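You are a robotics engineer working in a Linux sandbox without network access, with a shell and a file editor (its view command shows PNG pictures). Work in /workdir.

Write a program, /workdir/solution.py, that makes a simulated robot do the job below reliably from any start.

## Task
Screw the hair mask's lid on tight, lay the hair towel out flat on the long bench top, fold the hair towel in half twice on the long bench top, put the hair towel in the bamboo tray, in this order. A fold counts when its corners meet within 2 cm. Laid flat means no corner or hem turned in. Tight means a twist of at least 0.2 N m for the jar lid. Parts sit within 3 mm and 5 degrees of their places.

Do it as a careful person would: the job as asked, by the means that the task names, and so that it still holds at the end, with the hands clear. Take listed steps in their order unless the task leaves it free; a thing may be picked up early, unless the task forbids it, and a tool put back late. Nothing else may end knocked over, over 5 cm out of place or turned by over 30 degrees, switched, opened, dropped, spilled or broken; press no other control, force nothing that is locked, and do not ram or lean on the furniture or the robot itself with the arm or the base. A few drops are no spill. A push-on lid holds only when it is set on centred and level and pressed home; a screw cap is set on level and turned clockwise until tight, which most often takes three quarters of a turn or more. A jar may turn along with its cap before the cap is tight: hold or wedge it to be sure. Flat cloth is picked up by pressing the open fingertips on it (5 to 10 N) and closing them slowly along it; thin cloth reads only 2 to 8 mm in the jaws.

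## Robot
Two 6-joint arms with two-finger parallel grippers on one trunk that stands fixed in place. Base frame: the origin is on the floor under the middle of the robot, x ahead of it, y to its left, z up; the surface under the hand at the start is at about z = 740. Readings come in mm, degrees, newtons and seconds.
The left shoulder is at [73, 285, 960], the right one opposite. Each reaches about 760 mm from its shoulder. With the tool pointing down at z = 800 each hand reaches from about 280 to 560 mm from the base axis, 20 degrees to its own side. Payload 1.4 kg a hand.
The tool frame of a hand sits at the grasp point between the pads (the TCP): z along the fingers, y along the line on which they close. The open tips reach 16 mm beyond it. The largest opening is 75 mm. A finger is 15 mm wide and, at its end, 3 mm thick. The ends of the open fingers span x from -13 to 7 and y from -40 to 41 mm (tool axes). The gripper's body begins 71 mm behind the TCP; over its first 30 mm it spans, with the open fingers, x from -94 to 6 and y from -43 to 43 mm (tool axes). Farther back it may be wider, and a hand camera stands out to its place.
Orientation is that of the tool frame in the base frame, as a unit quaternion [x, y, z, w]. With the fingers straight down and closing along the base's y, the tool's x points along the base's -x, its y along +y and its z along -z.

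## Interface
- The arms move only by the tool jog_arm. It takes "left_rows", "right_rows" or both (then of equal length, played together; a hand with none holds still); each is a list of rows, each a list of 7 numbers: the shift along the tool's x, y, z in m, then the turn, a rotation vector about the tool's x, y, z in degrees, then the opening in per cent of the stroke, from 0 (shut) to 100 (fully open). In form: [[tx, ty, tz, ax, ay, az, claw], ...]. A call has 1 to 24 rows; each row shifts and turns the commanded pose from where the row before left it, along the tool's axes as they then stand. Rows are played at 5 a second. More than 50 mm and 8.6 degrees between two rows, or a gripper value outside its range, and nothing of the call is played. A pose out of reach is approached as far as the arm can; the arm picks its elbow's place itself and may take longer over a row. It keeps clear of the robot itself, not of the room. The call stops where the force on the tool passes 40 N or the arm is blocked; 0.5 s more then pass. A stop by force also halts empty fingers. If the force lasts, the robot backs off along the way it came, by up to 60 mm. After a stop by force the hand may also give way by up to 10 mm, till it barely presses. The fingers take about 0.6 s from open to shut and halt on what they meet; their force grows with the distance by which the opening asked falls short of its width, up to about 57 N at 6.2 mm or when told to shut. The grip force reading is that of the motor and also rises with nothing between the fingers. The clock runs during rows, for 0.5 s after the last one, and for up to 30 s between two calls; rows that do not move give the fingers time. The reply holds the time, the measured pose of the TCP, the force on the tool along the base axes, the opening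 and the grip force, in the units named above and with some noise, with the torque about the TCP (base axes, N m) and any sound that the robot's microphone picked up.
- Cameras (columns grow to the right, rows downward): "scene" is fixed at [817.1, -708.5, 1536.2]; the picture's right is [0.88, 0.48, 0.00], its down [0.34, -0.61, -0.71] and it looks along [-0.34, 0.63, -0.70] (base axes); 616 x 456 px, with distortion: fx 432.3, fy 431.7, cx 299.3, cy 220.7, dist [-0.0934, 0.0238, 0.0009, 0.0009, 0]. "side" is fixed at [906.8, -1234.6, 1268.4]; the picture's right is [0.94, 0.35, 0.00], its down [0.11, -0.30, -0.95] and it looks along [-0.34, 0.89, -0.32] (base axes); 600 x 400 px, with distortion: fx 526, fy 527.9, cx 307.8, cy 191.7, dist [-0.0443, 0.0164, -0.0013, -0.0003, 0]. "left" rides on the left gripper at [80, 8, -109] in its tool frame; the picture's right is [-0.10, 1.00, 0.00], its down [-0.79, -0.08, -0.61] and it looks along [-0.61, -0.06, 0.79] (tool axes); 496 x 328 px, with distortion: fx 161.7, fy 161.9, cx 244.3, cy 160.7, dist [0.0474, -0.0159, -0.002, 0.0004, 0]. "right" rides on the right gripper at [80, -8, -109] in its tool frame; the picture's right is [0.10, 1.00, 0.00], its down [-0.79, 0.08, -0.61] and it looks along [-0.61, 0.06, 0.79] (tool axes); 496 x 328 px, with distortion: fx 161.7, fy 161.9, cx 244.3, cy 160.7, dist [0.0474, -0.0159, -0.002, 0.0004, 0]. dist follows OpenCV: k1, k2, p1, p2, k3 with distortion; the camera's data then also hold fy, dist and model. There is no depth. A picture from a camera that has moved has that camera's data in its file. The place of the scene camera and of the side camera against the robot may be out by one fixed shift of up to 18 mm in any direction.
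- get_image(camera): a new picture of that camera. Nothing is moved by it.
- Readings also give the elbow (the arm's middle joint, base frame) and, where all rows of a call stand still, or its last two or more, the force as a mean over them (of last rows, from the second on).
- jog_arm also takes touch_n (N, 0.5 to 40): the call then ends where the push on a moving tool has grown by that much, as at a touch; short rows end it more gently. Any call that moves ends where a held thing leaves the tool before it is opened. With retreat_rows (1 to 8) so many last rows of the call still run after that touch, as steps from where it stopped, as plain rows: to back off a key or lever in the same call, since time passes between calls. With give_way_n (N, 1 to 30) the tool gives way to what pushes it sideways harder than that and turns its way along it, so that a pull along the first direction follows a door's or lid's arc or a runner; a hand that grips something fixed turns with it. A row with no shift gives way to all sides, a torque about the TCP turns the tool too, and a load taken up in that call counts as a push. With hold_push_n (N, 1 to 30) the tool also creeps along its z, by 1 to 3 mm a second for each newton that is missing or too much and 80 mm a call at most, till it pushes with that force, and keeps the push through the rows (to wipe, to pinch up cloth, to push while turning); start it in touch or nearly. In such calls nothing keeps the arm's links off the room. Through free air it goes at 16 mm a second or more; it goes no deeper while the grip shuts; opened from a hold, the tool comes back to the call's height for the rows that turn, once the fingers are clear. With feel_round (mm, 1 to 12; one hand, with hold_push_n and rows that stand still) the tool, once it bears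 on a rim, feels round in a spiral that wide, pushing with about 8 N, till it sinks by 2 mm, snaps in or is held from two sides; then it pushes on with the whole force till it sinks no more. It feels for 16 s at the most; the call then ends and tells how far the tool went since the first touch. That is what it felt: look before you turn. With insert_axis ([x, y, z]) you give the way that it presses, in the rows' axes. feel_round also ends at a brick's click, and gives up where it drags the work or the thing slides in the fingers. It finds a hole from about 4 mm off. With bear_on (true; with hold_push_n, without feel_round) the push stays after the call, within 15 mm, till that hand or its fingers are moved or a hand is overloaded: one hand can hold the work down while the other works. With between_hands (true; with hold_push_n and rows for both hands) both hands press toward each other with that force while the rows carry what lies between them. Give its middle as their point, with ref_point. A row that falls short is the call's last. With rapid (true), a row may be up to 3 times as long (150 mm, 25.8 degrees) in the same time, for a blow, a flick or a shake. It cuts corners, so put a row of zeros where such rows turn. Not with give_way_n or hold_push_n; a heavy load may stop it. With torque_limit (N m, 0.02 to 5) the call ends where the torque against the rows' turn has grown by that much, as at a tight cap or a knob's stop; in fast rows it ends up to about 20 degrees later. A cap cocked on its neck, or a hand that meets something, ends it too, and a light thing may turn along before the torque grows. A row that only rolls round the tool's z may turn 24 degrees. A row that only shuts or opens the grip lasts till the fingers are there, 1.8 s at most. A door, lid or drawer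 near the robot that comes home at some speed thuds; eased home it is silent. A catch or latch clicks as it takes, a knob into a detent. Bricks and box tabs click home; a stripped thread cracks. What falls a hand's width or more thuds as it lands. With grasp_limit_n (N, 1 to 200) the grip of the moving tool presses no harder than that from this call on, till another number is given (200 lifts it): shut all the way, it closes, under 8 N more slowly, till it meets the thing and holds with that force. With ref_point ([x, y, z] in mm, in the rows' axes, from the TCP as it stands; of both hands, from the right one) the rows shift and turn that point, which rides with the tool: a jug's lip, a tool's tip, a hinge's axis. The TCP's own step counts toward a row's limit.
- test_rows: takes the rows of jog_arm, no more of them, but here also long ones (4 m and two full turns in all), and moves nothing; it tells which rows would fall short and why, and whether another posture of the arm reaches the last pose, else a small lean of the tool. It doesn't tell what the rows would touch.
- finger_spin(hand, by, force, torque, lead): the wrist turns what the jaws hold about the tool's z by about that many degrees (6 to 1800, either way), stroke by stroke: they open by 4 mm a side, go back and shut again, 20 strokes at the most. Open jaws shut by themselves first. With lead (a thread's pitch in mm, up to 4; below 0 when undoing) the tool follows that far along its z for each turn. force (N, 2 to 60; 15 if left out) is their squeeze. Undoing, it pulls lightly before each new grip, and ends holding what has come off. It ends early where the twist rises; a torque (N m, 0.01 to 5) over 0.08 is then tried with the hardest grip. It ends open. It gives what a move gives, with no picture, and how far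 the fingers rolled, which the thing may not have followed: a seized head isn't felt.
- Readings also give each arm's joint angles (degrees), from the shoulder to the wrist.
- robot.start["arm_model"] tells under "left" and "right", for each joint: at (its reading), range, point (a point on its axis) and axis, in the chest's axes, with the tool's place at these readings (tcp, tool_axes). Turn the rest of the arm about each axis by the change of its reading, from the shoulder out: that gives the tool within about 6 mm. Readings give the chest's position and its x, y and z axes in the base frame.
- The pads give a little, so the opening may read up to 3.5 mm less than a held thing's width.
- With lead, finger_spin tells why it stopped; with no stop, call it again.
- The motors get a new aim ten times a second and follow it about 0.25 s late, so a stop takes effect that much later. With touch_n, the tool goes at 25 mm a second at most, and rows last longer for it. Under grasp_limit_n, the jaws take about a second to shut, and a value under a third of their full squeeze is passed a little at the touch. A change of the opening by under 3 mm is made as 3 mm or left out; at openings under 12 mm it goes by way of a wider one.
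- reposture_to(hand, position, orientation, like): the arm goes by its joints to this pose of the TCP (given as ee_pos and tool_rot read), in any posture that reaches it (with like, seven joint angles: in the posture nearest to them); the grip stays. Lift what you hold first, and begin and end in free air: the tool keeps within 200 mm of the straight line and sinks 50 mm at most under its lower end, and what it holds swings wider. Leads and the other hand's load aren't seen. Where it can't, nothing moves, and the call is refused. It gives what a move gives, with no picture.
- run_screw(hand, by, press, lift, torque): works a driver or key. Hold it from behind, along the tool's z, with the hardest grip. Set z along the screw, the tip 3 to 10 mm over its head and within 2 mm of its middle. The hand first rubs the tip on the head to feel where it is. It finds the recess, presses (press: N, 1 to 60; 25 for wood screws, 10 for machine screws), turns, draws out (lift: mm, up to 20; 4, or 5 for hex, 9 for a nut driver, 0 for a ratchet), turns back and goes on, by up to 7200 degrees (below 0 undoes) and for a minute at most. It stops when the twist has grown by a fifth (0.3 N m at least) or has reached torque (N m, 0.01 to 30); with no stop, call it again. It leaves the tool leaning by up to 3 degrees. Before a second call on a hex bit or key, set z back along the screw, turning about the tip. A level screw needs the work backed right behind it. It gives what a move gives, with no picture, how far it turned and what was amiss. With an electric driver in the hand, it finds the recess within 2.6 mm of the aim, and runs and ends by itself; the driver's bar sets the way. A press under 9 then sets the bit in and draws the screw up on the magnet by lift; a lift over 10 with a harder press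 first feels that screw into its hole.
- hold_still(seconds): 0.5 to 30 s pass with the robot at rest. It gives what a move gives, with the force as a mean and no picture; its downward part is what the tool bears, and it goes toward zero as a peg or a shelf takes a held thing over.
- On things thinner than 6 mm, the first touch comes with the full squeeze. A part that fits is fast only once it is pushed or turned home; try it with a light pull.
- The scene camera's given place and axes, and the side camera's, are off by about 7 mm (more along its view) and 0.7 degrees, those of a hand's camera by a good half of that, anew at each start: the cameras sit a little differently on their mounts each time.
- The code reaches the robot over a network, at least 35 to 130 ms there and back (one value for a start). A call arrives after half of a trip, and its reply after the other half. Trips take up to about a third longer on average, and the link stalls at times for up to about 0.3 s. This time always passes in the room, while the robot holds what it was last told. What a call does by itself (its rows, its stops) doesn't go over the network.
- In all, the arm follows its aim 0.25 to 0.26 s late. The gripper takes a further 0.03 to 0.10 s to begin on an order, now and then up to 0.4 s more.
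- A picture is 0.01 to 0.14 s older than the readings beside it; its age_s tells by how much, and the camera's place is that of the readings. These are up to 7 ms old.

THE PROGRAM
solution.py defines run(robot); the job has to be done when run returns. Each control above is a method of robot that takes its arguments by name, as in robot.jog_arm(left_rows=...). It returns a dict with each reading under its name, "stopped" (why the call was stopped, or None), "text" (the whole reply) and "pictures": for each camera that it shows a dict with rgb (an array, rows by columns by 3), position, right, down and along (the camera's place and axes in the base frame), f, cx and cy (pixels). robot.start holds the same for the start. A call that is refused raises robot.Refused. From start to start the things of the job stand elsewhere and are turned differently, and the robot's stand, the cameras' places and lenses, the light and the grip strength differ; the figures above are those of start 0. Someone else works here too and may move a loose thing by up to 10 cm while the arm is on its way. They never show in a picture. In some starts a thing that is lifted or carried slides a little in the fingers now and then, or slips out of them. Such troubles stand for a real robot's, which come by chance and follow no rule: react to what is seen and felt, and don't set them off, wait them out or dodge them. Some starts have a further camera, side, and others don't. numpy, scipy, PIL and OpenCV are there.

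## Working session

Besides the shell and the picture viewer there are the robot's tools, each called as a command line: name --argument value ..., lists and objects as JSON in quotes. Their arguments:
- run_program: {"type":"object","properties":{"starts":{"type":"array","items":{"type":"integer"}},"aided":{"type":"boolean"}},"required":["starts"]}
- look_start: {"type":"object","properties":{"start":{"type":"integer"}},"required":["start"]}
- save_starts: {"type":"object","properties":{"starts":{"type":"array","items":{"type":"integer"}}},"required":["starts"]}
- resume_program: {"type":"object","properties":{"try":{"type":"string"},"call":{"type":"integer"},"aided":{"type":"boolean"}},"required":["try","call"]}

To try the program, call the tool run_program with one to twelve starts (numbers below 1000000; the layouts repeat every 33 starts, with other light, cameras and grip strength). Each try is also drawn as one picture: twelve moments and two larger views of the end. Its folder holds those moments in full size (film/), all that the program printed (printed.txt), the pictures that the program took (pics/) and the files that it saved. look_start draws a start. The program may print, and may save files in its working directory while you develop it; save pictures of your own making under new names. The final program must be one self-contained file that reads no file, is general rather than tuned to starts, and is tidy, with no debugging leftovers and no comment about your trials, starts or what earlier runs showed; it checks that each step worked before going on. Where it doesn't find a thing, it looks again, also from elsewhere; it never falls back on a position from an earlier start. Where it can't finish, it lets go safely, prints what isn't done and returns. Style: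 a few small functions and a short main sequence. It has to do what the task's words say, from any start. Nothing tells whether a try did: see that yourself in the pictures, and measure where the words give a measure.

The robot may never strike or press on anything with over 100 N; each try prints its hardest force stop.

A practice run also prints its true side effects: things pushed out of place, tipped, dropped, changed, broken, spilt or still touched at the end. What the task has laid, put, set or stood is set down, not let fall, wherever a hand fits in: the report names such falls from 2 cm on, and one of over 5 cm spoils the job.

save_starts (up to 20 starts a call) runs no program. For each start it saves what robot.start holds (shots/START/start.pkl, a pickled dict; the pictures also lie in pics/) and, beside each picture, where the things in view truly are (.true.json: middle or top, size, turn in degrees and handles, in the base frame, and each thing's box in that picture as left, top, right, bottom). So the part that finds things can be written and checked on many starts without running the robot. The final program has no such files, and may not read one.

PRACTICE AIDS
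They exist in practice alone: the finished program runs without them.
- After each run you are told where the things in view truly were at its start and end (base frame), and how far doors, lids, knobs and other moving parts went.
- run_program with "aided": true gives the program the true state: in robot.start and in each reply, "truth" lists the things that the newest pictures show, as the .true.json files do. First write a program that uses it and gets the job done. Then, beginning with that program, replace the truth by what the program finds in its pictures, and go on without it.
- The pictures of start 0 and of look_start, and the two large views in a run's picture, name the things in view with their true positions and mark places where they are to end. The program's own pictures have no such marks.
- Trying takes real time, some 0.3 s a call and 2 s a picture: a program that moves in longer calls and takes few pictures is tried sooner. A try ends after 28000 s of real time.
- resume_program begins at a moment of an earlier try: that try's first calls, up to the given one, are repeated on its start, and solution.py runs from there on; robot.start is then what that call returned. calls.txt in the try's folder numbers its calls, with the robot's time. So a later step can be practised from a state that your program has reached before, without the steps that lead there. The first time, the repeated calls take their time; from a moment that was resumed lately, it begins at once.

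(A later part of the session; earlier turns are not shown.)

```bash
cd /workdir; cat dev/src/c_room.py; cat dev/src/g_main.py; cat dev/job_all.py; cat dev/tw.py; cat dev/build.py
```

```text
# ------------------------------------------------------------------ the room

# Places (x, y to the arm's own side, height) with pitch and roll from which a hand views the bench.
VIEWS = [(300, 310, 215, 0, 0), (430, 330, 200, 3, 0), (400, 430, 170, 0, 75),
         (430, 170, 170, 0, -75), (600, 160, 130, 45, 0), (400, 160, 220, 6, 20),
         (560, 330, 300, 60, -40)]


class Room:
    """The robot and what it has found out about its bench."""

    def __init__(self, robot):
        self.robot, self.body = robot, Body(robot)
        self.cameras = {name: Camera(name, data, getattr(self.body, name, None))
                        for name, data in robot.start['pictures'].items()}
        self.places = {}
        self.bench = self.tray = self.board = self.heap = self.site = None
        self.slack = 0

    def look(self, name):
        """A picture of this camera, taken anew if its arm had not come to rest."""
        camera = self.cameras[name]
        for _ in range(3):
            picture = Picture(camera, self.robot.get_image(camera=name)['pictures'][name])
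            if not camera.arm or norm(picture.tip - camera.arm.tip) < 1.2:
                break
            log('   sway',name,'%.1f'%norm(picture.tip - camera.arm.tip))
            self.body.wait(0.5)
        return picture

    def tour(self, views):
        """Pictures of both hands from these views, and of the room's cameras."""
        pictures = []
        for x, y, height, pitch, roll in views:
            self.body.move({arm: arm.pose(at([x, y * arm.sign], height), pitch, roll * arm.sign)
                            for arm in self.body.arms}, speed=240)
            pictures += [self.look(arm.name) for arm in self.body.arms]
        return pictures + [self.look(name) for name, camera in self.cameras.items() if not camera.arm]

    def survey(self):
        """Calibrate the arms and find the things on the bench."""
        pictures = [Picture(self.cameras[name], data) for name, data in self.robot.start['pictures'].items()]
        pictures += self.tour(VIEWS)
        self.bench = calibrate([p for p in pictures if p.camera.arm], find_bench(pictures))
        self.body.update(self.body.reply)
        for arm in self.body.arms:
            arm.aim = arm.aim + arm.offset
        for camera in self.cameras.values():
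            camera.adapt(pictures, self.bench)
        self.take_stock(pictures, [JAR, LID])

    def take_stock(self, pictures, *states):
        """Find the things in these pictures, and in more of them if one is missing.

        The states are the sets of round things that may stand on the bench.
        """
        for views in VIEWS[::-2], VIEWS, None:
            self.tray = find_tray(pictures, self.bench)
            if self.tray:
                self.board, self.heap = find_board(pictures, self.bench, self.tray), find_heap(pictures, self.bench)
                for things in states:
                    self.places = {thing: thing.search(pictures, self.bench.centre, 780, self.is_open)
                                   for thing in things}
                    if all(found is not None for found in (self.board, self.heap, *self.places.values())):
                        return
            log('stock incomplete')
            if views:
                pictures = self.tour(views)
        raise Trouble('not all things can be found on the bench')

    def find_towel(self):
        """Look over the bench for the towel, and for the tray."""
        for views in VIEWS[1::2], VIEWS:
            pictures = self.tour(views)
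            self.tray, self.heap = find_tray(pictures, self.bench) or self.tray, find_heap(pictures, self.bench)
            log('tray err',TRAYERR(self.tray))
            if self.heap:
                return
        raise Trouble('the towel is not on the bench')

    def follow_tray(self, picture):
        """Take the tray's place from this picture, where it shows well enough."""
        tray = measure_tray([picture], self.tray) or find_tray([picture], self.bench)
        log('tray err',TRAYERR(tray),'was',TRAYERR(self.tray))
        self.tray = tray or self.tray

    def nearest(self, point):
        return min(self.body.arms, key=lambda arm: norm(point - arm.base))

    def is_open(self, points):
        return (self.bench.outside(points) < 0) & (self.tray.outside(points) > 0)

    def support(self, point, radius):
        """The height at which a round thing rests there: on the board, partly on it, or off it."""
        return BOARD_HEIGHT * np.clip(0.6 - self.board.outside(point) / radius * 0.6, 0, 1)

    def clearance(self, points, but=None):
        """The distance from these points to the nearest thing that stands on the bench."""
        things = [Shape(place, radius=thing.width / 2) for thing, place in self.places.items() if thing is not but]
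        return np.min([shape.outside(points) for shape in things + [self.tray, self.heap]], 0)

    def crowding(self, shape):
        """How far the things on the bench reach into the room that a towel of this shape needs."""
        things = (self.tray.outline(20)[0], 45), (self.board.outline(12)[0], 15), (self.places[CLOSED][None], 90)
        return sum(max(gap - shape.outside(points).min(), 0) for points, gap in things)

    def free_spot(self, arm, wish, thing, room=75, least_x=230):
        """The clear, flat spot nearest to the wish where this hand can stand upright."""
        points = grid(arm.base, 420, 10).reshape(-1, 3)
        free = np.min([self.clearance(points, thing), self.board.outside(points) + 10,
                       20 - self.bench.outside(points)], 0)
        reach = abs(norm(points[:, :2] - arm.base[:2]) - 355)
        cost = norm(points - at(wish, 0)) + 20 * np.maximum(room - free, 0) + 1e4 * ((reach > 50) | (points[:, 0] < least_x))
        return points[cost.argmin()]


def parked(arm):
    return arm.pose(at([370, 450 * arm.sign], 220), 30)


def find_heap(pictures, bench):
    points = grid(bench.centre, 780, 5, 10)
    blue = blend(pictures, points, like(TOWEL_TINT)) * (bench.outside(points) < 0) > 0
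    _, labels, stats, _ = cv2.connectedComponentsWithStats(blue.astype(np.uint8))
    if stats[1:, cv2.CC_STAT_AREA].max(initial=0) < 150:
        return None
    inside = points[labels == 1 + stats[1:, cv2.CC_STAT_AREA].argmax()]
    centre, size, yaw = cv2.minAreaRect(inside[:, :2].astype(np.float32))
    return Shape(centre, yaw, size)


# ------------------------------------------------------------------- the job

def tidy_towel(room, again):
    """Lay the towel flat, fold it twice and put it in the tray."""
    room.find_towel()
    room.site, room.slack = find_site(room), 2 * again
    sheet = lay_flat(room, folded=again > 0)
    log('FLAT',G['S'].n)
    side = np.sign((room.tray.centre - sheet.centre) @ sheet.axes[:, 1])
    strip = fold_lengthwise(room, sheet)
    log('FOLD1',G['S'].n)
    packet = square_up(room, fold_across(room, strip, side), side)
    log('FOLD2',G['S'].n)
    put_in_tray(room, packet, side)
    log('TRAY',G['S'].n)


def withdraw(room):
    """Set down whatever the hands hold, let go and take the hands away."""
    body = room.body
    for arm in body.arms:
        arm.rest()
    for arm in sorted(body.arms, key=lambda arm: bool(arm.load or has_cloth(arm))):
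        if arm.load and holds(arm, arm.load[0]):
            set_down(room, arm, room.free_spot(arm, arm.tip, arm.load[0]))
        elif room.site and has_cloth(arm) and not has_cloth(body.other(arm)):
            spot = room.site.point([-60, 170 * arm.sign])
            body.move({arm: [arm.shifted(60 * UP), arm.pose(at(spot, 250), 10), arm.pose(at(spot, 30), 10)]})
        elif has_cloth(arm):
            body.move({arm: arm.pose(at(arm.tip, 30), 10) for arm in body.arms}, speed=100)
        arm.load = None
        body.set_grip({arm: 75}, 3)
        body.move({arm: [arm.shifted(70 * UP), parked(arm)]})


def attempt(room, step, tries):
    """Do a step. After any trouble let go, and begin the step anew."""
    for again in range(tries):
        try:
            return step(room, again)
        except (Trouble, room.robot.Refused) as trouble:
            log('TROUBLE',G['S'].n,trouble); TW('   ')
            withdraw(room)
            if again == tries - 1:
                raise


def run(robot):
    room = Room(robot)
    undone = ['the lid is not screwed on tight', 'the towel is not laid flat, folded twice and put in the tray']
    try:
        room.survey()
        attempt(room, close_jar, 3)
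        undone.pop(0)
        attempt(room, stow_jar, 2)
        attempt(room, tidy_towel, 6)
        room.body.move({arm: parked(arm) for arm in room.body.arms})
    except (Trouble, robot.Refused) as trouble:
        print('Stopped, as %s: %s.' % (trouble, '; '.join(undone)))
import sys; sys.path.insert(0,'/workdir/dev')
import dv,jp,traceback
def run(robot):
    S=dv.Spy(robot); jp.G['S']=S
    init=dv.Room.__init__
    def made(room,r): init(room,r); jp.G['b']=room.body
    dv.Room.__init__=made
    try: dv.run(S)
    except Exception: dv.log('ERROR',*[l.strip()[-90:] for l in traceback.format_exc().split('\n') if 'File' in l or ': ' in l][-4:])
    dv.log('END',S.n,'t %.0f'%S.t)
from jp import *
import copy
def P(*x): return np.array(x,float)
def boot(robot,fresh=False):
    """Room, from a cached survey where there is one"""
    S=Spy(robot); G['S']=S
    f='/workdir/dev/cache/%d.pkl'%startno()
    if not S.start.get('pictures') or 'left' not in S.start['pictures'] or 'right' not in S.start['pictures'] or 'left_ee_pos' not in S.start:
        r=S.hold_still(seconds=0.5); S.start=dict(r,pictures={c:S.get_image(camera=c)['pictures'][c] for c in ('scene','left','right')})
    room=Room(S)
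    if os.path.exists(f) and not fresh:
        D=pickle.load(open(f,'rb'))
        for a in room.body.arms: a.offset=D['off'][a.name]
        room.body.update(room.body.reply)
        for a in room.body.arms: a.rest()
        for n,c in room.cameras.items(): c.error,c.wood,c.light=D['cam'][n]
        for k in('bench','tray','board','heap'): setattr(room,k,Shape(*D[k]))
    else:
        room.survey(); save(room)
    return S,room,room.body
def save(room):
    D=dict(off={a.name:a.offset for a in room.body.arms},cam={n:(c.error,c.wood,c.light) for n,c in room.cameras.items()})
    for k in('bench','tray','board','heap'): s=getattr(room,k); D[k]=(s.centre,s.yaw,s.size,s.height)
    pickle.dump(D,open('/workdir/dev/cache/%d.pkl'%startno(),'wb'))
def pic(S,*cams): return [S.get_image(camera=c)['pictures'][c] for c in cams]
def ends(S):
    """corners as far-left, far-right, near-left, near-right of a roughly flat towel"""
    C=S.C(); pairs=sorted([(0,3),(1,2)],key=lambda p:-C[list(p),0].sum())
    return [k for p in pairs for k in sorted(p,key=lambda k:-C[k,1])]
def tpinch(b,T,opening=37,push=7,rows=8,h=50):
    """T: arm->(point,tool)"""
    for a in T: a.grip=opening
    b.move({a:(at(p,h),R) for a,(p,R) in T.items()})
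    b.move({a:(p+UP*(8*np.sin(np.radians(tilt_of(R)))+5),R) for a,(p,R) in T.items()},speed=100)
    b.settle(list(T))
    b.set_grip({a:opening for a in T},2,push); b.set_grip({a:0 for a in T},rows,push)
def guard(job):
    def run(robot):
        try: job(*boot(robot))
        except Exception:
            import traceback; log('ERROR',*[l.strip()[-90:] for l in traceback.format_exc().split('\n') if 'File' in l or ': ' in l][-4:])
    return run
def runno(): return int(os.getcwd().split('/')[-1].split('_')[0])
def cbox(S,yaw):
    C=S.C(); return boxed(C,yaw)
def pairs(S,box,tag):
    """long-fold corner offsets in the box's frame: top minus bottom"""
    C=S.C(); out=[]
    for i,j in ((0,1),(2,3)):
        lo,hi=sorted((i,j),key=lambda k:C[k,2]); out.append('%s z%.0f'%(((C[hi]-C[lo])@box.axes).round(),C[hi,2]-740))
    t=S.truth['hair towel']; log(tag,'[%d]'%S.n,*out,'open',t['lies_open'],'top',t['top_z']-740)
def side_places(room,box,v):
    """pinch places on the short hems, v from the middle, by each hand's own picture"""
    b=room.body; out={}
    b.move({a:view(a,box.point([0,200*a.sign]),200) for a in b.arms})
    for a in b.arms:
        pt=Patch(room,[room.look(a.name)],box.point([0,200*a.sign]),200,4)
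        L=(pt.points-box.centre)@box.axes; end=L[:,1]*a.sign; m=end>np.percentile(end,99)-60
        lo,hi=L[m,0].min(),L[m,0].max(); mid=(lo+hi)/2; u=end[abs(L[:,0]-mid-v)<10].max()
        C=(G['S'].C()-box.centre)@box.axes; C=C[C[:,1]*a.sign>0]
        log('side',a.name,'%.0f %.0f u %.0f'%(lo,hi,u),'true',np.sort(C[:,0]).round(),C[:,1].round())
        out[a]=box.point([mid+v,(u-27)*a.sign])
    return out
def tsheet(S,yaw=15):
    """true frame of a flat towel"""
    C=S.C(); u=(C[0]+C[1]-C[2]-C[3]); u=u*np.sign(u[1]); return Shape(C.mean(0),bearing(u)-90,(WIDTH,LENGTH))
def way(b,box,half,yaw,*stops):
    return {a:[a.pose(at(box.point([x,half*a.sign]),h),0,yaw=yaw) for x,h in stops] for a in b.arms}
def loc(S,box,tag):
    L=np.c_[(S.C()-box.centre)@box.axes,S.C()[:,2]-740]; log(tag,'[%d]'%S.n,' '.join('(%d,%d,%d)'%tuple(c.round()) for c in L),'top',S.truth['hair towel']['top_z']-740,'tips',*[np.r_[(a.tip-box.centre)@box.axes,a.tip[2]-740,a.gap].round() for a in G['b'].arms])
def rolled(a,p,yaw,pitch=0): return a.pose(p,pitch,np.clip(wrap(yaw-bearing(p-a.base)),-100,100))
def way(b,box,half,yaw,*stops):
    return {a:[rolled(a,at(box.point([x,half*a.sign]),h),yaw) for x,h in stops] for a in b.arms}
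def end_corners(room,a,box):
    """the two corners at this hand's end, by its own picture, in the box's frame"""
    p=room.look(a.name); pt=Patch(room,[p],box.point([0,200*a.sign]),200,4)
    L=(pt.points-box.centre)@box.axes*[1,a.sign]; end=np.percentile(L[:,1],99.5); m=L[:,1]>end-40
    lo,hi=np.percentile(L[m,0],[0.3,99.7]); mid=(lo+hi)/2
    side=[L[(abs(L[:,0]-mid-k*50)<15),1].max() for k in(-1,1)]
    C=(G['S'].C()-box.centre)@box.axes; C=C[C[:,1]*a.sign>0]
    log('  end',a.name,'%.0f %.0f mid %.1f u'%(lo,hi,mid),np.round(side),'true',np.sort(C[:,0]).round(),C[:,1].round())
    return mid,np.mean(side)
def rolled(a,p,yaw,pitch=0):
    """jaws across the yaw as nearly as the roll allows"""
    for tilt in sorted(range(-20,90),key=lambda t:abs(t-pitch)):
        roll=0
        for _ in range(4): roll=np.clip(roll+wrap(yaw-yaw_of(a.posed(p,tilt,0,roll))),-111,111)
        tool=a.posed(p,tilt,0,roll)
        if a.reaches(p,tool): return p,tool
    raise Trouble('no reach %s'%p)
def way(b,box,half,*stops):
    return {a:[rolled(a,at(box.point([x,half*a.sign]),h),box.yaw-90*a.sign) for x,h in stops] for a in b.arms}
def swung(b,box,half,tools,*stops):
    out={}
    for a in b.arms:
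        out[a]=[]
        for x,h,lean in stops:
            p=at(box.point([x,half*a.sign]),h)
            for extra in range(0,60,2):
                tool=rotation(-(lean+extra)*box.axes[:,1])@tools[a]
                if a.reaches(p,tool): break
            else: raise Trouble('no reach %s %s'%(a.name,(x,h,lean)))
            out[a].append((p,tool))
    return out
def swing1(a,box,tool,axis,*stops):
    """stops: x,y,h,lean about the box's axis"""
    out=[]
    for x,y,h,lean in stops:
        p=at(box.point([x,y]),h)
        for extra in range(0,60,2):
            t=rotation(lean*box.axes[:,axis]); t=rotation(-extra*(t@tool)[:,1])@t@tool
            if a.reaches(p,t): break
        else: raise Trouble('no reach %s %s'%(a.name,(x,y,h,lean)))
        if extra: log('  extra',extra,x,y,h)
        out.append((p,t))
    return {a:out}
def strip_box(S):
    C=S.C(); u=(C[0]+C[1]-C[2]-C[3]); u=u*np.sign(u[1]); yaw=bearing(u)-90
    return Shape(C.mean(0)-62*heading(yaw),yaw,(124,LENGTH))
def seen(room,a,box,tag=''):
    pt=Patch(room,[room.look(a.name)],box.centre,260,6); L=(pt.points-box.centre)@box.axes
    m=abs(L[:,0])<30; c=abs(L[:,1])<60
    log('  seen',tag,'u',L[m,1].min().round(),L[m,1].max().round(),'v',L[c,0].min().round(),L[c,0].max().round()); return (L[c,0].min()+L[c,0].max())/2,(L[m,1].min()+L[m,1].max())/2
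def leaned(arm, point, tool, toward, least=0):
    for lean in range(least, 75, 2):
        turned = rotation(lean * np.cross(toward, UP)) @ tool
        if arm.reaches(point, turned): return point, turned
    raise Trouble('no reach %s'%point)
def low_look(S,room,box,tag):
    """left hand looks at the open end from low down"""
    b=room.body; a=b.left; a.grip=75
    b.move({b.right:parked(b.right),a:a.pose(at(box.point([30,150]),90),20,yaw=box.yaw-90)})
    b.move({a:a.pose(at(box.point([30,140]),25),42,yaw=box.yaw-90)}); pic(S,'left'); LOC(box,tag)
    b.move({a:a.pose(at(box.point([30,150]),90),20,yaw=box.yaw-90)})
def state(S,box,tag):
    """corner offsets (lateral, along, z) against their mean, in layer order"""
    C=S.C(); L=(C-C.mean(0))@box.axes; D=norm(C[:,None,:2]-C[None,:,:2])
    log('##',tag,'along',L[:,1].round(),'lat',L[:,0].round(),'z',(C[:,2]-740).round(),'| pairs %.0f all %.0f'%(max(D[0,1],D[2,3],D[0,3],D[1,2]),D.max()))
"""src pieces -> one file without the development calls"""
import glob,re,ast,sys,builtins
text=''.join(open(f).read() for f in sorted(glob.glob('/workdir/dev/src/*.py')))
keep=[l for l in text.split('\n') if not re.match(r'\s*((if|for) [^:]*: )?(log|REL|LJ|TW|LOC|PAIRS|PIC)\(',l)]
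text='\n'.join(keep); tree=ast.parse(text)
stored={n.id for n in ast.walk(tree) if isinstance(n,ast.Name) and isinstance(n.ctx,ast.Store)}|{n.name for n in ast.walk(tree) if isinstance(n,(ast.FunctionDef,ast.ClassDef,ast.ExceptHandler))}|{a.arg for a in ast.walk(tree) if isinstance(a,ast.arg)}|{(a.asname or a.name) for a in ast.walk(tree) if isinstance(a,ast.alias)}
used={n.id for n in ast.walk(tree) if isinstance(n,ast.Name) and isinstance(n.ctx,ast.Load)}|{n.attr for n in ast.walk(tree) if isinstance(n,ast.Attribute)}
names={n.id for n in ast.walk(tree) if isinstance(n,ast.Name) and isinstance(n.ctx,ast.Load)}
print('undefined',names-stored-set(dir(builtins)),'unused',stored-used-{None,'_','run','__init__'})
print('lines',len(keep),'long',[i+1 for i,l in enumerate(keep) if len(l)>120])
open(sys.argv[1] if len(sys.argv)>1 else '/workdir/solution.py','w').write(text)
```

```bash
cd /workdir; cat dev/src/f_fold.py
```

```text
# ----------------------------------------------------------------- the folds

INSET = 13.0
FLAP = 43.0
LEAN = 15
GRIP_DEPTH = 52.0
PACKET_DEPTH = 52.0
STRIP_WIDTH = 131.0
PACKET = np.array([156.0, 244.0])


def leaned(arm, point, tool, toward, least=0):
    """The pose with the fingers swung toward this side by the least angle that the arm reaches."""
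    for lean in range(least, least + 76, 2):
        swung = rotation(lean * np.cross(toward, UP)) @ tool
        if arm.reaches(point, swung):
            return point, swung
    raise Trouble('the %s hand cannot reach %s' % (arm.name, point.round()))


def towel_end(room, arm, box, side):
    """The near edge, the far edge and the hem at one end of the box, in its axes, as the hand sees them."""
    folded = box.size[0] < 0.75 * WIDTH
    patch = Patch(room, [room.look(arm.name)], box.point([0, side * box.size[1] / 2]), 220, 8 if folded else 4)
    across, along = ((patch.points - box.centre) @ box.axes * [1, side]).T
    if len(along) < 300:
        raise Trouble('the towel is not where it was laid')
    near, far = np.percentile(across[along > np.percentile(along, 99.5) - 40], [0.3, 99.7])
    lines = np.linspace(far - 50 if folded else near, far, 11)[1:-1]
    hem = np.median([along[abs(across - line) < 3].max(initial=0) for line in lines])
    if folded:
        far = across[abs(along - hem + 15) < 10].max(initial=far - 20)
    return near, far, side * hem


def jaws_lengthwise(arm, box):
    """The tilt and the yaw for a pinch at the middle of the hand's short hem, with the jaws along that hem."""
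    point = box.point([0, arm.sign * (LENGTH / 2 - INSET)])
    choices = [(least_tilt(arm, point, yaw), yaw) for yaw in (box.yaw - 90, box.yaw + 90)]
    return min(choices, key=lambda choice: choice[0] + abs(wrap(choice[1] - bearing(point - arm.base))) / 10)


def draw_nearer(room, box):
    """Pull the flat towel toward the robot, if the middles of its short hems are hard to reach."""
    body = room.body
    for way in range(0, 71, 5):
        nearer = Shape(box.point([-way, 0]), box.yaw, box.size)
        if max(jaws_lengthwise(arm, nearer)[0] for arm in body.arms) <= 20:
            break
    if not way:
        return box
    log('draw nearer',way)
    hem, shift = Shape(box.point([-WIDTH / 2, 0]), box.yaw), -(way + 12) * box.axes[:, 0]
    if take_hem(room, hem, -1):
        carry(body, {arm: [arm.shifted(share * shift + 12 * UP) for share in (0.3, 1)] for arm in body.arms}, 60)
    release(body, {arm: -inward(arm, hem) for arm in body.arms}, JAWS)
    TW('drawn')
    return Shape(box.centre + shift, box.yaw, box.size)


def strip_place(room, box):
    """Where the towel is to lie after its first fold: near, and with room for a hand at either end."""
    def cost(strip):
        total = norm(strip.centre - box.point([-55, 0])) + 2 * abs(strip.yaw - box.yaw) + 6 * room.crowding(strip)
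        for arm in room.body.arms:
            end = strip.point([-WIDTH / 4, arm.sign * LENGTH / 2])
            total += 4 * max(345 - end[0], 0) + 3 * max(norm(flat(end - arm.base)) - 440, 0)
        return total

    return min((Shape(box.point([x, y]), box.yaw + turned, (WIDTH / 2, LENGTH))
                for x in range(-105, 41, 10) for y in range(-60, 61, 10) for turned in range(-15, 16, 5)), key=cost)


def pinch_middle(room, arm, box):
    """Pinch the middle of the hand's short hem, so that the camera shows as much cloth on either side."""
    def excess():
        near, far, _ = towel_end(room, arm, box, arm.sign)
        log('   edges %.0f %.0f'%(near,far))
        return near + far - 2 * (arm.tip - box.centre) @ box.axes[:, 0]

    body, yaw, still = room.body, jaws_lengthwise(arm, box)[1], np.zeros(3)
    near, far, hem = towel_end(room, arm, box, arm.sign)
    log('  first',arm.name,'%.0f %.0f hem %.0f'%(near,far,hem))
    if far - near < WIDTH - 16:
        raise Trouble('a hem of the towel is turned in')
    across, inset, bias = (near + far) / 2 + 4, INSET, 4.0
    for attempt in range(8):
        place = {arm: (box.point([across, hem - arm.sign * inset]), yaw, still)}
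        touch(body, place, 40)
        miss = excess() / 2 + bias
        log('  touch',arm.name,'miss %.1f'%miss)
        across += np.clip(miss, -10, 10)
        if abs(miss) > 2.5 + attempt / 2:
            body.move({arm: arm.shifted(20 * UP)})
            continue
        if gather(body, place):
            skew = excess()
            log('  after',arm.name,'skew %.0f'%skew); LOC(box,'tried')
            if abs(skew + 2) < 11 + attempt:
                return
            across, bias = across + skew / 6, bias + skew / 6
        else:
            inset += 5
        release(body, {arm: still}, 60)
    raise Trouble('the towel could not be pinched at its middle')


def check_strip(room, strip):
    """Look at both ends of the strip. Returns where it lies, if it is no wider than a neat fold."""
    body, corners = room.body, []
    body.move({arm: view(arm, strip.point([0, arm.sign * (LENGTH / 2 - 30)]), 150) for arm in body.arms})
    for arm in body.arms:
        near, far, hem = towel_end(room, arm, strip, arm.sign)
        log('  strip end',arm.name,'%.0f %.0f hem %.0f width %.0f'%(near,far,hem,far-near))
        if not -12 < far - near - STRIP_WIDTH < 11 + room.slack:
            LOC(strip,'the first fold'); PAIRS(strip)
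            raise Trouble('the corners do not meet after the first fold')
        corners.append(strip.point([far - WIDTH / 4, hem]))
    LOC(strip,'the first fold'); PAIRS(strip)
    return Shape(np.mean(corners, 0), bearing(corners[0] - corners[1]) - 90, strip.size)


def check_packet(room, picture, expected, when):
    """The rectangle of the towel folded twice, if its layers lie on one another."""
    box, dent = outline(room, [picture], expected)
    log('CHECK',when,box.size,'dent %.0f'%dent,'at',(box.centre-expected.centre)@expected.axes,'%.1f'%(box.yaw-expected.yaw)); LOC(expected,when); PAIRS(box)
    if dent > 35 or any(box.size > PACKET + room.slack) or any(box.size < PACKET - 40):
        raise Trouble('the corners do not meet ' + when)
    return box


def fold_lengthwise(room, box):
    """Lift the towel by its midline and lay it down so that both halves trail. Returns the strip."""
    body, strip = room.body, strip_place(room, box)
    box = draw_nearer(room, box)
    body.move({arm: over(arm, (box.point([0, arm.sign * (LENGTH / 2 - INSET)]), jaws_lengthwise(arm, box)[1], 0), 40)
               for arm in body.arms}, opening=40)
    for arm in body.arms:
        pinch_middle(room, arm, box)
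    LOC(box,'pinched')
    half = (body.left.tip - body.right.tip) @ box.axes[:, 1] / 2 + 3
    start = Shape((body.left.tip + body.right.tip) / 2, box.yaw)
    crease = Shape(strip.point([-WIDTH / 4, 0]), strip.yaw)
    tools = {arm: turn(2, -box.yaw) @ arm.goal()[1] for arm in body.arms}

    def routes(*stops):
        return {arm: [leaned(arm, at(line.point([x, half * arm.sign]), height), turn(2, line.yaw) @ tools[arm],
                             line.axes[:, 0], lean) for line, x, height, lean in stops] for arm in body.arms}

    carry(body, routes((start, 0, 50, 0), (start, 20, 150, 15), (crease, 210, 150, 25)))
    LOC(box,'up')
    body.move(routes((crease, 200, 132, 25), (crease, 100, 100, 40)), speed=100)
    body.move(routes((crease, 60, 70, 45), (crease, 20, 25, 45), (crease, 0, 16, 45)), speed=100)
    body.settle(body.arms)
    LOC(box,'over')
    body.set_grip({arm: 22 for arm in body.arms}, 4)
    body.move({arm: leaned(arm, arm.goal()[0] - 55 * arm.goal()[1][:, 2], arm.goal()[1], -strip.axes[:, 0])
               for arm in body.arms}, speed=100)
    return check_strip(room, strip)


def tipped(box, tilt, lean):
    """The tool with its jaws along the box, and its top leaning toward the box's left end."""
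    return rotation(-lean * box.axes[:, 0]) @ leaning(box.yaw, tilt)


def tipped_pose(arm, point, box, least, lean):
    """The tipped hand at this point, with the least tilt or as much more as the reach needs."""
    for tilt in range(least, 61):
        if arm.reaches(point, tipped(box, tilt, lean)):
            return point, tipped(box, tilt, lean)
    raise Trouble('the %s hand cannot reach %s' % (arm.name, point.round()))


def sweep(arm, box, side, pin, least, thickness, most):
    """Poses for jaws that close with one finger on the pin, atop the layers, and the other on the bench beyond."""
    for tilt in range(least, 46):
        poses = []
        for gap, height in (arm.grip, 45), (arm.grip, 24), (arm.grip, 0), (50, 0), (32, 0), (18, 0), (thickness + 4, 0):
            tool = tipped(box, tilt, side * min(np.degrees(np.arcsin((thickness + 1.5) / gap)), most))
            poses.append((at(pin, thickness + height + 8 * np.sin(np.radians(tilt))) + side * gap / 2 * tool[:, 1], tool))
        if all(arm.reaches(*pose) for pose in poses):
            return poses, tilt
    raise Trouble('the %s hand cannot reach the towel' % arm.name)


def straddle(room, arm, box, side, least, depth, thickness, most, inside=GRIP_DEPTH):
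    """Grip all the layers at one end of the box: one finger pins them while the other sweeps their hems up.

    Returns the hand's tilt, which is the least one or more, and its distance from the far edge.
    """
    body, outward = room.body, side * box.axes[:, 1]
    end = box.point([box.size[0] / 2 - inside, side * box.size[1] / 2])
    arm.grip = min(depth + 18, 75)
    for _ in range(4):
        tilt = sweep(arm, box, side, end - depth * outward, least, thickness, most)[1]
        body.move({arm: arm.pose(at(end - 10 * outward - 35 * box.axes[:, 0], 75), tilt, yaw=box.yaw)})
        near, far, hem = towel_end(room, arm, box, side)
        last, end = end, box.point([far - inside, hem])
        log('  end',arm.name,'%.0f %.0f hem %.0f'%(near,far,hem))
        if norm(end - last) < 25:
            break
    poses, tilt = sweep(arm, box, side, end - depth * outward, least, thickness, most)
    body.move({arm: poses[:2]}, speed=120)
    body.settle([arm], 2.0)
    body.move({arm: poses[2]}, speed=25)
    LOC(box,'touch')
    body.press([arm], 6)
    LOC(box,'down')
    for pose, opening in zip(poses[3:], (50, 32, 18, thickness + 8)):
        body.move({arm: pose}, push=6, opening=opening, rows=4)
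    body.set_grip({arm: 0}, 3, 5)
    LOC(box,'straddled')
    return tilt, far - (arm.tip - box.centre) @ box.axes[:, 0]


def fold_plan(room, strip, side):
    """The hand for the second fold, its tilt, and how far it first drags the strip to get the other end in reach."""
    def place(along, height):
        return at(strip.point([WIDTH / 4 - GRIP_DEPTH, side * along]), height)

    carrier, plans = room.nearest(room.tray.centre), []
    for arm, drag in itertools.product(room.body.arms, range(0, 161, 20)):
        stops = (-185, 5, -LEAN), (-185 - drag, 45, 0), (200 - drag, 22, LEAN)
        tilt = next((tilt for tilt in range(41) if all(
            arm.reaches(place(along, height), tipped(strip, tilt, side * lean)) for along, height, lean in stops)), np.inf)
        plans.append((tilt + least_tilt(carrier, place(190 - drag, 0), strip.yaw) + drag / 20, arm, tilt, drag))
    cost, *plan = min(plans, key=lambda plan: plan[0])
    if cost == np.inf:
        raise Trouble('no hand reaches both ends of the towel')
    return plan


def fold_across(room, strip, side):
    """Carry one end of the strip over onto the end on this side. Returns the packet."""
    body, along = room.body, side * strip.axes[:, 1]
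    arm, tilt, drag = fold_plan(room, strip, side)
    body.move({body.other(arm): parked(body.other(arm))})
    tilt, inside = straddle(room, arm, strip, -side, tilt, 42, 5, LEAN)
    log('  plan',arm.name,'tilt',tilt,'drag',drag,'inside %.0f'%inside)
    strip = Shape(strip.centre - drag * along, strip.yaw, strip.size)

    def route(goal, *stops):
        return {arm: [tipped_pose(arm, at(goal - short * along, height), strip, tilt, side * lean)
                      for short, height, lean in stops]}

    goal = arm.goal()[0] + (2 * (LENGTH / 2 - FLAP) - drag) * along
    carry(body, route(goal, (360 - drag, 25, -LEAN), (364, 45, -10), (316, 95, 0), (190, 150, 0), (140, 135, 10)))
    for stops in [(70, 95, LEAN)], [(18, 45, LEAN), (0, 22, LEAN)]:
        near, far, hem = towel_end(room, arm, strip, side)
        log('  dest %.0f %.0f hem %.0f'%(near,far,hem)); LOC(strip,'up')
        goal = strip.point([far - inside + 3, hem - side * FLAP])
        carry(body, route(goal, *stops), 90)
    body.settle([arm])
    LOC(strip,'over')
    body.set_grip({arm: 50}, 4)
    body.move(route(goal, (-5, 45, LEAN), (-20, 75, LEAN)), speed=80)
    expected = Shape(strip.point([far - WIDTH / 4, hem - side * LENGTH / 4]), strip.yaw, (WIDTH / 2, LENGTH / 2))
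    body.move({arm: view(arm, expected.centre, 200)})
    return check_packet(room, room.look(arm.name), expected, 'after the second fold')


# ---------------------------------------------------------------- the packet

# The hand's way (along the packet from its middle, height) as it lays the hanging packet down and lets go.
LAYING = (-124, 235), (-124, 187), (-69, 160), (1, 95), (41, 36), (56, 20), (69, 20), (83, 20), (83, 110)


def lift_packet(room, arm, packet, side):
    """Grip all four layers at the open end and lift till the packet hangs.

    Returns the tool's axes as they would be with the open end toward x.
    """
    outward = side * packet.axes[:, 1]
    straddle(room, arm, packet, side, 0, 62, 10, 30, PACKET_DEPTH)
    start, tool = arm.goal()
    carry(room.body, {arm: [leaned(arm, at(start - back * outward, height), tool, unit(flat(start - arm.base)))
                            for back, height in ((2, 30), (16, 120), (36, 235))]})
    LOC(packet,'up')
    return turn(2, -bearing(outward)) @ tool


def laying_way(arm, tool, place, side, toward):
    """The poses that lay the hanging packet on the place, and how far the hand must swing to reach them."""
    outward, poses = side * place.axes[:, 1], []
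    for along, height in LAYING:
        point, held = at(place.centre + along * outward, height), turn(2, bearing(outward)) @ tool
        roll = wrap(yaw_of(held) - bearing(point - arm.base))
        try:
            poses.append(leaned(arm, point, turn(2, np.clip(roll, -105, 105) - roll) @ held, toward))
        except Trouble:
            return None, np.inf
    return poses, max(norm(rotation_vector(pose[1] @ held.T)) for pose in poses[1:-1])


def best_way(choices):
    """Of (cost, place, poses), the poses and the place that cost least."""
    cost, place, poses = min(choices, key=lambda choice: choice[0])
    if cost == np.inf:
        raise Trouble('the place for the towel is out of reach')
    return poses, place


def bench_way(room, arm, tool, packet, side):
    """The way to lay the packet on the bench again, near its old place."""
    choices = []
    for x, y in itertools.product(range(-75, 1, 25), range(-60, 91, 30)):
        place = Shape(packet.point([x, side * y]), packet.yaw, (WIDTH / 2, LENGTH / 2))
        poses, swing = laying_way(arm, tool, place, side, unit(flat(place.point([0, -124 * side]) - arm.base)))
        cramped = room.crowding(place) + max(370 - place.point([0, side * LENGTH / 4])[0], 0)
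        choices.append((swing + norm([x, y]) / 20 + 2 * cramped, place, poses))
    return best_way(choices)


def tray_way(room, arm, tool, side):
    """The way to lay the packet in the tray, with its open end away from the arm."""
    tray, choices = room.tray, []
    axis = bearing(tray.centre - arm.base) + wrap(tray.yaw - bearing(tray.centre - arm.base), 180)
    for turned, shift in itertools.product(range(-12, 13, 4), range(-20, 21, 10)):
        place = Shape(tray.centre + shift * heading(axis), axis + turned - 90 * side, (WIDTH / 2, LENGTH / 2))
        poses, swing = laying_way(arm, tool, place, side, heading(axis + turned))
        cramped = max(240 - norm(flat(place.point([0, -124 * side]) - arm.base)), 0)
        choices.append((abs(turned) + abs(shift) / 3 + cramped + swing / 2, place, poses))
    return best_way(choices)


def lay_packet(room, arm, poses, place):
    """Draw the hanging packet down, let go and take a picture of it."""
    body = room.body
    carry(body, {arm: poses[:-3]}, 100)
    body.settle([arm])
    LOC(place,'over')
    body.move({arm: poses[-3]}, 60, opening=40, rows=8)
    body.move({arm: poses[-2]}, 60, opening=70, rows=3)
    body.move({arm: [poses[-1], view(arm, place.centre, 200)]}, speed=120)
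    return room.look(arm.name)


def square_up(room, packet, side):
    """The outer layer of a fold falls short. Hanging the packet and laying it down again evens its layers."""
    body, arm = room.body, room.nearest(room.tray.centre)
    body.move({body.other(arm): parked(body.other(arm))})
    poses, place = bench_way(room, arm, lift_packet(room, arm, packet, side), packet, side)
    log('  bench way',(place.centre-packet.centre)@packet.axes,[round(tilt_of(t)) for p,t in poses])
    return check_packet(room, lay_packet(room, arm, poses, place), place, 'on the bench')


def put_in_tray(room, packet, side):
    """Lift the packet by its open end and lay it in the tray."""
    body, arm = room.body, room.nearest(room.tray.centre)
    body.move({arm: view(arm, room.tray.centre, 220)})
    room.follow_tray(room.look(arm.name))
    tool = lift_packet(room, arm, packet, side)
    carry(body, {arm: tray_way(room, arm, tool, side)[0][0]})
    room.follow_tray(room.look(arm.name))
    poses, place = tray_way(room, arm, tool, side)
    picture = lay_packet(room, arm, poses, place)
    room.follow_tray(picture)
    if room.tray.outside(check_packet(room, picture, place, 'in the tray').outline(8)[0]).max() > 0:
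        raise Trouble('the towel hangs over the rim of the tray')
```

```bash
cd /workdir; cat dev/src/e_towel.py
```

```text
# ----------------------------------------------------------------- the towel

WIDTH, LENGTH = 262.0, 436.0
HELD = WIDTH / 2 - 9
JAWS = 44.0
REACH = 650.0
PINCH_PUSH = 7.0


def find_site(room):
    """Where the towel can lie flat with its corners in reach: x of the shape points away."""
    centres, best = grid([450, 0], 420, 7)[35:85].reshape(-1, 3), (np.inf, None)
    things = (room.tray.outline(12)[0], 22), (room.board.outline(12)[0], 12), (room.places[CLOSED][None], 90)
    for yaw in range(-30, 61, 5):
        towel = Shape([0, 0], yaw, (WIDTH, LENGTH))
        margins = [towel.outside(points - centres[:, None]).min(1) - gap for points, gap in things]
        margins.append(-25 - room.bench.outside(centres[:, None] + towel.outline(4)[0]).max(1))
        cost = abs(yaw) / 3 + sum(12 * np.maximum(-margin, 0) + np.maximum(20 - margin, 0) for margin in margins)
        for arm in room.body.arms:
            near, far, wrist = ((centres + towel.point([x, 180 * arm.sign]) - arm.base)[:, :2]
                                for x in (-HELD, HELD, HELD - 170))
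            cost += np.maximum(norm(far) - 520, 0) / 2 + 10 * np.maximum(norm(wrist) - 485, 0)
            cost += 4 * np.maximum(220 - near[:, 0], 0) + 4 * np.maximum(295 - norm(near), 0) + norm(wrist) / 50
        if cost.min() < best[0]:
            best = cost.min(), Shape(centres[cost.argmin()], yaw, (WIDTH, LENGTH))
    return best[1]


def cloth(picture, points):
    """A vote that is 1 on the towel and -1 off it."""
    return np.clip((TOWEL_TINT / 2 - 0.01 - picture.tints(points)) / 0.06, -1, 1)


class Patch:
    """The towel as pictures show it from above, within a square."""

    def __init__(self, room, pictures, centre, half, height=5.0):
        self.grid = grid(centre, half, 2, height)
        self.votes = blend(pictures, self.grid, cloth, 0.002)
        blue = ((self.votes > 0) & (room.bench.outside(self.grid) < 0)).astype(np.uint8)
        blue = cv2.morphologyEx(blue, cv2.MORPH_OPEN, np.ones((2, 2), np.uint8))
        blue[:-1, :-1] = blue[1:, 1:]
        _, labels, stats, _ = cv2.connectedComponentsWithStats(blue)
        large = np.flatnonzero(stats[1:, cv2.CC_STAT_AREA] > 100) + 1
        self.mask = np.isin(labels, large)
        self.points = self.grid[self.mask]

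    def tip(self, direction):
        """The point that sticks out farthest in this direction."""
        if not len(self.points):
            raise Trouble('the towel is not where it was laid')
        return self.points[(self.points @ direction).argmax()]

    def around(self, point, radius):
        return self.points[norm(self.points - point) < radius]

    def footing(self, arm, yaw, direction):
        """The farthest place in this direction where the arm's open jaws, across the yaw, both stand on cloth."""
        jaws = Shape([0, 0], yaw, (18, JAWS + 10)).outside(grid([0, 0], 36, 2)) < 0
        places = self.grid[cv2.filter2D(self.mask * 1.0, -1, jaws / jaws.sum()) > 0.97]
        places = places[norm((places - arm.base)[:, :2]) < REACH]
        if not len(places):
            raise Trouble('the towel is not where it was laid')
        return places[(places @ direction).argmax()]


def view(arm, point, height=130.0):
    """The pose from which the hand's camera has this point in the middle of its free view."""
    for pitch in range(0, 66, 3):
        back, _, up = turn(1, -pitch) @ [-83, 0, 125]
        ahead = back + (height + up) * np.tan(np.radians(pitch + 12))
        tip = at(point - ahead * unit(flat(point - arm.base)), height)
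        if arm.reaches(tip, arm.posed(tip, pitch)):
            break
    return arm.pose(tip, pitch)


def find_end(room, arm, guess, direction):
    """A place for a pinch just inside the towel's farthest tip in this direction, or None."""
    for _ in range(5):
        arm.grip = 56
        room.body.move({arm: view(arm, guess)})
        patch = Patch(room, [room.look(arm.name)], guess, 200)
        if not len(patch.points):
            return None
        tip = patch.tip(direction)
        last, guess = guess, patch.around(tip, 50).mean(0)
        log('end',arm.name,tip[:2],guess[:2],NEAR(tip))
        if norm(flat(guess - last)) < 20:
            return guess
    return None


def least_tilt(arm, point, yaw, drift=0):
    """How far the hand must tilt to come down on the point, and drift from it, with its jaws across the yaw."""
    places = at(point, 0), at(point, 45), at(point + drift, 0)
    return next((tilt for tilt in range(46) if all(arm.reaches(p, leaning(yaw, tilt)) for p in places)), np.inf)


def level_jaws(arm, point, yaw, drift=0):
    """The tool's axes for a pinch, with the jaws as nearly across the yaw as the arm allows."""
    for turned in sorted(range(-90, 91, 10), key=abs):
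        tilt = least_tilt(arm, point, yaw + turned, drift)
        if tilt < np.inf:
            return leaning(yaw + turned, tilt)
    raise Trouble('the %s hand cannot reach the towel' % arm.name)


def over(arm, place, height, share=0):
    """The pose for a pinch at a place: (point, yaw, drift). The drift is the hand's way while it closes."""
    point, _, drift = place
    tool = level_jaws(arm, *place)
    return at(point + share * drift, height + 8 * np.sin(np.radians(tilt_of(tool)))), tool


def touch(body, places, opening):
    """Press the open fingertips on the cloth."""
    for arm in places:
        arm.grip = opening
    body.move({arm: [over(arm, place, 40), over(arm, place, 14)] for arm, place in places.items()}, speed=130)
    body.settle(places, 2.5)
    body.move({arm: over(arm, place, 2) for arm, place in places.items()}, speed=25)
    body.press(places, PINCH_PUSH)


def gather(body, places):
    """Close the pressing fingertips along the cloth. True if all hands hold it."""
    body.move({arm: over(arm, place, 3, 1) for arm, place in places.items()}, push=PINCH_PUSH, opening=0, rows=8)
    body.press(places, PINCH_PUSH)
    log('pinch',[(a.name,a.gap,round(tilt_of(a.tool))) for a in places])
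    return all(map(has_cloth, places))


def pinch(body, places, opening):
    touch(body, places, opening)
    return gather(body, places)


def has_cloth(arm):
    return arm.grip == 0 and 1.5 < arm.gap < 30


def carry(body, routes, speed=120):
    """Move hands that hold the towel, and make sure that they still do."""
    if not body.move(routes, speed, smooth=True):
        raise Trouble('a hand met something')
    if not all(map(has_cloth, routes)):
        raise Trouble('the towel slipped out of the fingers')


def release(body, drifts, opening):
    """Open the fingers while they press lightly, which spreads the pinched cloth, and rise."""
    body.press(drifts, 3)
    body.move({arm: arm.shifted(drift) for arm, drift in drifts.items()}, push=3, opening=opening, rows=6)
    body.move({arm: arm.shifted(55 * UP) for arm in drifts}, speed=140)


def grab_end(room, arm, guess, direction, inset=0):
    """Pinch the towel at its farthest tip in this direction, or this much farther in."""
    for attempt in range(3):
        guess = find_end(room, arm, guess, direction)
        if guess is None:
            break
        point = guess - (inset + 8 * attempt) * direction
        if pinch(room.body, {arm: (point, bearing(point - arm.base), np.zeros(3))}, 52 + 8 * attempt):
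            return
        release(room.body, {arm: np.zeros(3)}, 52)
    raise Trouble('the towel could not be pinched')


def lay_tail(room, arm):
    """Let the towel hang from one hand, then draw it down so that its lowest corner trails.

    Returns the tip of that corner, as the other hand sees it.
    """
    body, site, other = room.body, room.site, room.body.other(arm)
    x = site.centre[0] - 20
    y = arm.sign * max(arm.sign * site.centre[1] - 160, 300 - np.sqrt(650 ** 2 - (x - 60) ** 2))
    start = arm.goal()[0]
    rise = [arm.pose(at(start, 200), 25), arm.pose(at((start + at([x, y], 0)) / 2, 470), 70)]
    carry(body, {arm: rise + [arm.pose(at([x, y], 530), 75)]}, 240)
    TW('hang')
    body.move({arm: [arm.pose(at([x, y + arm.sign * along], height), pitch)
                     for along, height, pitch in ((40, 480, 65), (280, 250, 40), (520, 65, 15))]}, smooth=True)
    TW('tail')
    middle = at([x, y + 80 * arm.sign], 0)
    body.move({other: view(other, middle, 220)})
    return Patch(room, [room.look(other.name)], middle, 300).tip(heading(90 * other.sign))


def facing(arm, point, yaw, tilt=0):
    """The hand with its jaws across this yaw; near the bench both fingertips are at one height."""
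    if point[2] < BENCH_Z + 60:
        return arm.pose(point, tilt, yaw=yaw)
    return arm.pose(point, tilt, np.clip(wrap(yaw - bearing(point - arm.base)), -100, 100))


def both(body, site, half, *stops):
    """Routes for hands that hold a line 2 * half long across the site: stops are (x, height, tilt)."""
    return {arm: [facing(arm, at(site.point([x, half * arm.sign]), height), site.yaw, tilt)
                  for x, height, tilt in stops] for arm in body.arms}


def stretch(body, site, stop):
    """Lift the cloth and draw the hands apart till it is taut. Returns half their distance."""
    half = norm(flat(body.left.tip - body.right.tip)) / 2 - 10
    carry(body, {arm: [arm.shifted(40 * UP)] + route for arm, route in both(body, site, half, stop).items()}, 200)
    while half < 260:
        half += 12
        body.move(both(body, site, half, stop), speed=60)
        taut = norm(body.left.tip - body.right.tip) / 2
        if half - taut > 10:
            break
    return taut


def clear_line(room, half, x):
    """The site, moved along its length till hands that let go at x, half out from its middle, miss the tray."""
    site = room.site
    side = np.sign((room.tray.centre - site.centre) @ site.axes[:, 1])
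    shift = next((s for s in range(0, 60, 5) if room.tray.outside(site.point([x, side * (half + JAWS - s)])) > 22), 60)
    if shift: log('   clear shift',shift)
    return Shape(site.point([0, -side * shift]), site.yaw)


def hold_diagonal(room, folded):
    """Get two opposite corners into the hands: the lowest point of a hanging towel is a corner.

    A folded towel is first taken well inside its edges, where only its top layer is caught.
    """
    body = room.body
    way = unit(flat(body.left.base - room.heap.centre))
    tip = room.heap.centre + 120 * way
    for hanging in range(5):
        holder = room.nearest(tip)
        taker = body.other(holder)
        body.move({taker: parked(taker)})
        grab_end(room, holder, tip - 30 * way, way, 25 * (folded and not hanging))
        tip, way = lay_tail(room, holder), heading(90 * taker.sign)
        log('tip',tip[:2],NEAR(tip),'apart %.0f'%norm(flat(tip - holder.tip)))
        if hanging and norm(flat(tip - holder.tip)) > 400:
            return grab_end(room, taker, tip - 30 * way, way)
        body.set_grip({holder: 56}, 3)
        body.move({holder: holder.shifted(80 * UP)})
    raise Trouble('the towel does not hang open')


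def lay_flaps(room):
    """Stretch the diagonal and lay it down, with the two other corners trailing outward."""
    body = room.body
    half = stretch(body, room.site, (100, 290, 35))
    TW('diagonal')
    line = clear_line(room, half, -108)
    body.move(both(body, line, half, (140, 215, 30), (-10, 80, 15), (-108, 14, 5)), smooth=True, speed=160)
    release(body, {arm: np.zeros(3) for arm in body.arms}, 52)
    TW('flaps')


def hem_signs(picture, points):
    """Where a hem shows that runs along the second index: as an outline, or as a thin shadow."""
    def beside(plane, steps):
        return np.roll(plane, steps, 0), np.roll(plane, -steps, 0)

    rgb = picture.colours(picture.pixels(points))
    on, light = (cv2.blur(np.nan_to_num(plane).astype(np.float32), (15, 1))
                 for plane in (cloth(picture, points), np.log(rgb.sum(-1) + 10)))
    inner, outer = beside(on, 4)
    shadow = (np.minimum(*beside(light, 3)) - light) / 0.03 - 0.4
    return np.clip(np.where(outer > 0.5, shadow, -outer), 0, 1) * (inner > 0.5)


def find_hem(pictures, site, side):
    """The long hem that lies on top and faces this side (1 is far), and how much of it shows."""
    lattice, best = grid([0, 0], 330, 2)[70:-70, :, :2] * [side, 1], (-1, None)
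    for turned in range(-44, 45, 4):
        points = Shape(site.centre, site.yaw + turned, height=6).point(lattice)
        signs = np.max([hem_signs(picture, points) for picture in pictures], 0)
        near = cv2.blur(cv2.dilate(signs, np.ones((9, 1))), (1, 5))
        score = cv2.blur(near, (int(LENGTH / 2), 1), borderType=cv2.BORDER_CONSTANT)
        if score.max() > best[0]:
            best = score.max(), Shape(points.reshape(-1, 3)[score.argmax()], site.yaw + turned)
    return best


def lay_edge(room, side):
    """Brush the hanging towel's free edge onto the bench and draw the held edge to this side."""
    body = room.body
    half = min(stretch(body, room.site, (-150 * side, 300, 5)), LENGTH / 2)
    TW('edge')
    line = clear_line(room, half, side * HELD)
    stops = (-150, 262, 5), (-140, 225, 5), (-45, 125, 5), (65, 40, 5), (HELD, 9, 5)
    body.move(both(body, line, half, *[(side * x, *rest) for x, *rest in stops]), smooth=True, speed=160)
    release(body, {arm: line.axes[:, 1] * arm.sign * JAWS / 2 for arm in body.arms}, JAWS)
    TW('released')


def boxed(points, yaw):
    """The smallest rectangle round the points, with its yaw as near to this one as can be."""
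    centre, size, turned = cv2.minAreaRect(points[:, :2].astype(np.float32))
    quarters = round((yaw - turned) / 90)
    return Shape(centre, turned + 90 * quarters, size[::-1] if quarters % 2 else size)


def outline(room, pictures, expected):
    """The rectangle that the towel fills, and the depth of the deepest dent in it."""
    patch = Patch(room, pictures, expected.centre, expected.size[1] / 2 + 160)
    if not len(patch.points):
        raise Trouble('the towel is not where it was laid')
    box = boxed(patch.points, expected.yaw)
    missing = cv2.distanceTransform(1 - patch.mask.astype(np.uint8), cv2.DIST_L2, 5) * 2
    return box, missing[box.outside(patch.grid) < 0].max()


def bluntness(room, picture, box, key):
    """How much of the tip is missing at the corner key = (far or near, left or right)."""
    patch = Patch(room, [picture], box.point(key * box.size / 2), 160, 4)
    if not len(patch.points):
        return np.inf
    near = patch.around(patch.tip(box.axes @ key), 100)
    square = boxed(near, box.yaw)
    return norm((near - square.point(key * (square.size + 2) / 2))[:, :2]).min()


class Sheet:
    """The towel as it lies, seen from above each of its corners."""

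    def __init__(self, room, expected, first=1):
        body, pictures = room.body, {}
        for side in first, -first:
            body.move({arm: view(arm, expected.point([side, arm.sign] * expected.size / 2 * [0.65, 0.8]), 170)
                       for arm in body.arms})
            pictures.update({(side, arm.sign): room.look(arm.name) for arm in body.arms})
        self.pictures = list(pictures.values())
        self.box, dent = outline(room, self.pictures, expected)
        blunt = max(bluntness(room, picture, self.box, key) for key, picture in pictures.items())
        self.flat = dent < 28 and blunt < 10 and all(self.box.size > [WIDTH - 8, LENGTH - 18])
        log('sheet',self.flat,self.box.centre[:2],'%.1f'%self.box.yaw,self.box.size,'dent %.0f blunt %.0f'%(dent,blunt)); TW('   ')


def hem_ends(room, hem, side):
    """For each hand, the place for a pinch at its end of the hem, as seen from right above."""
    body, frame = room.body, hem.axes * [side, 1]
    places = {arm: hem.centre + frame @ [-9, (LENGTH / 2 - 27) * arm.sign] for arm in body.arms}
    for _ in range(3):
        body.move({arm: view(arm, places[arm], 120) for arm in body.arms})
        last, places = places, {
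            arm: Patch(room, [room.look(arm.name)], places[arm], 130).footing(arm, hem.yaw, frame @ [0.7, arm.sign])
            for arm in body.arms}
        for arm in body.arms: log('hem end',arm.name,places[arm][:2],NEAR(places[arm]))
        if max(norm(flat(places[arm] - last[arm])) for arm in body.arms) < 25:
            break
    return places


def inward(arm, hem):
    """The way a hand goes while it closes, so that its inner finger stands still."""
    return -JAWS / 2 * arm.sign * hem.axes[:, 1]


def take_hem(room, hem, side):
    """Grip both ends of a long hem. True if both hands hold."""
    places = hem_ends(room, hem, side)
    return pinch(room.body, {arm: (place, hem.yaw, inward(arm, hem)) for arm, place in places.items()}, JAWS)


def lay_flat(room, folded):
    """Open the towel, then lift it by its top hem and lay it out, from either side in turn, till it is flat."""
    hold_diagonal(room, folded)
    lay_flaps(room)
    side = 1
    for _ in range(9):
        sheet = Sheet(room, room.site, -side)
        if sheet.flat:
            return sheet.box
        score, hem = find_hem(sheet.pictures, room.site, side)
        log('hem %.2f'%score,hem.yaw-room.site.yaw)
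        if score < 0.6:
            break
        if take_hem(room, hem, side):
            lay_edge(room, side)
            side = -side
        else:
            release(room.body, {arm: -inward(arm, hem) for arm in room.body.arms}, JAWS)
    raise Trouble('the towel does not come to lie flat')
```

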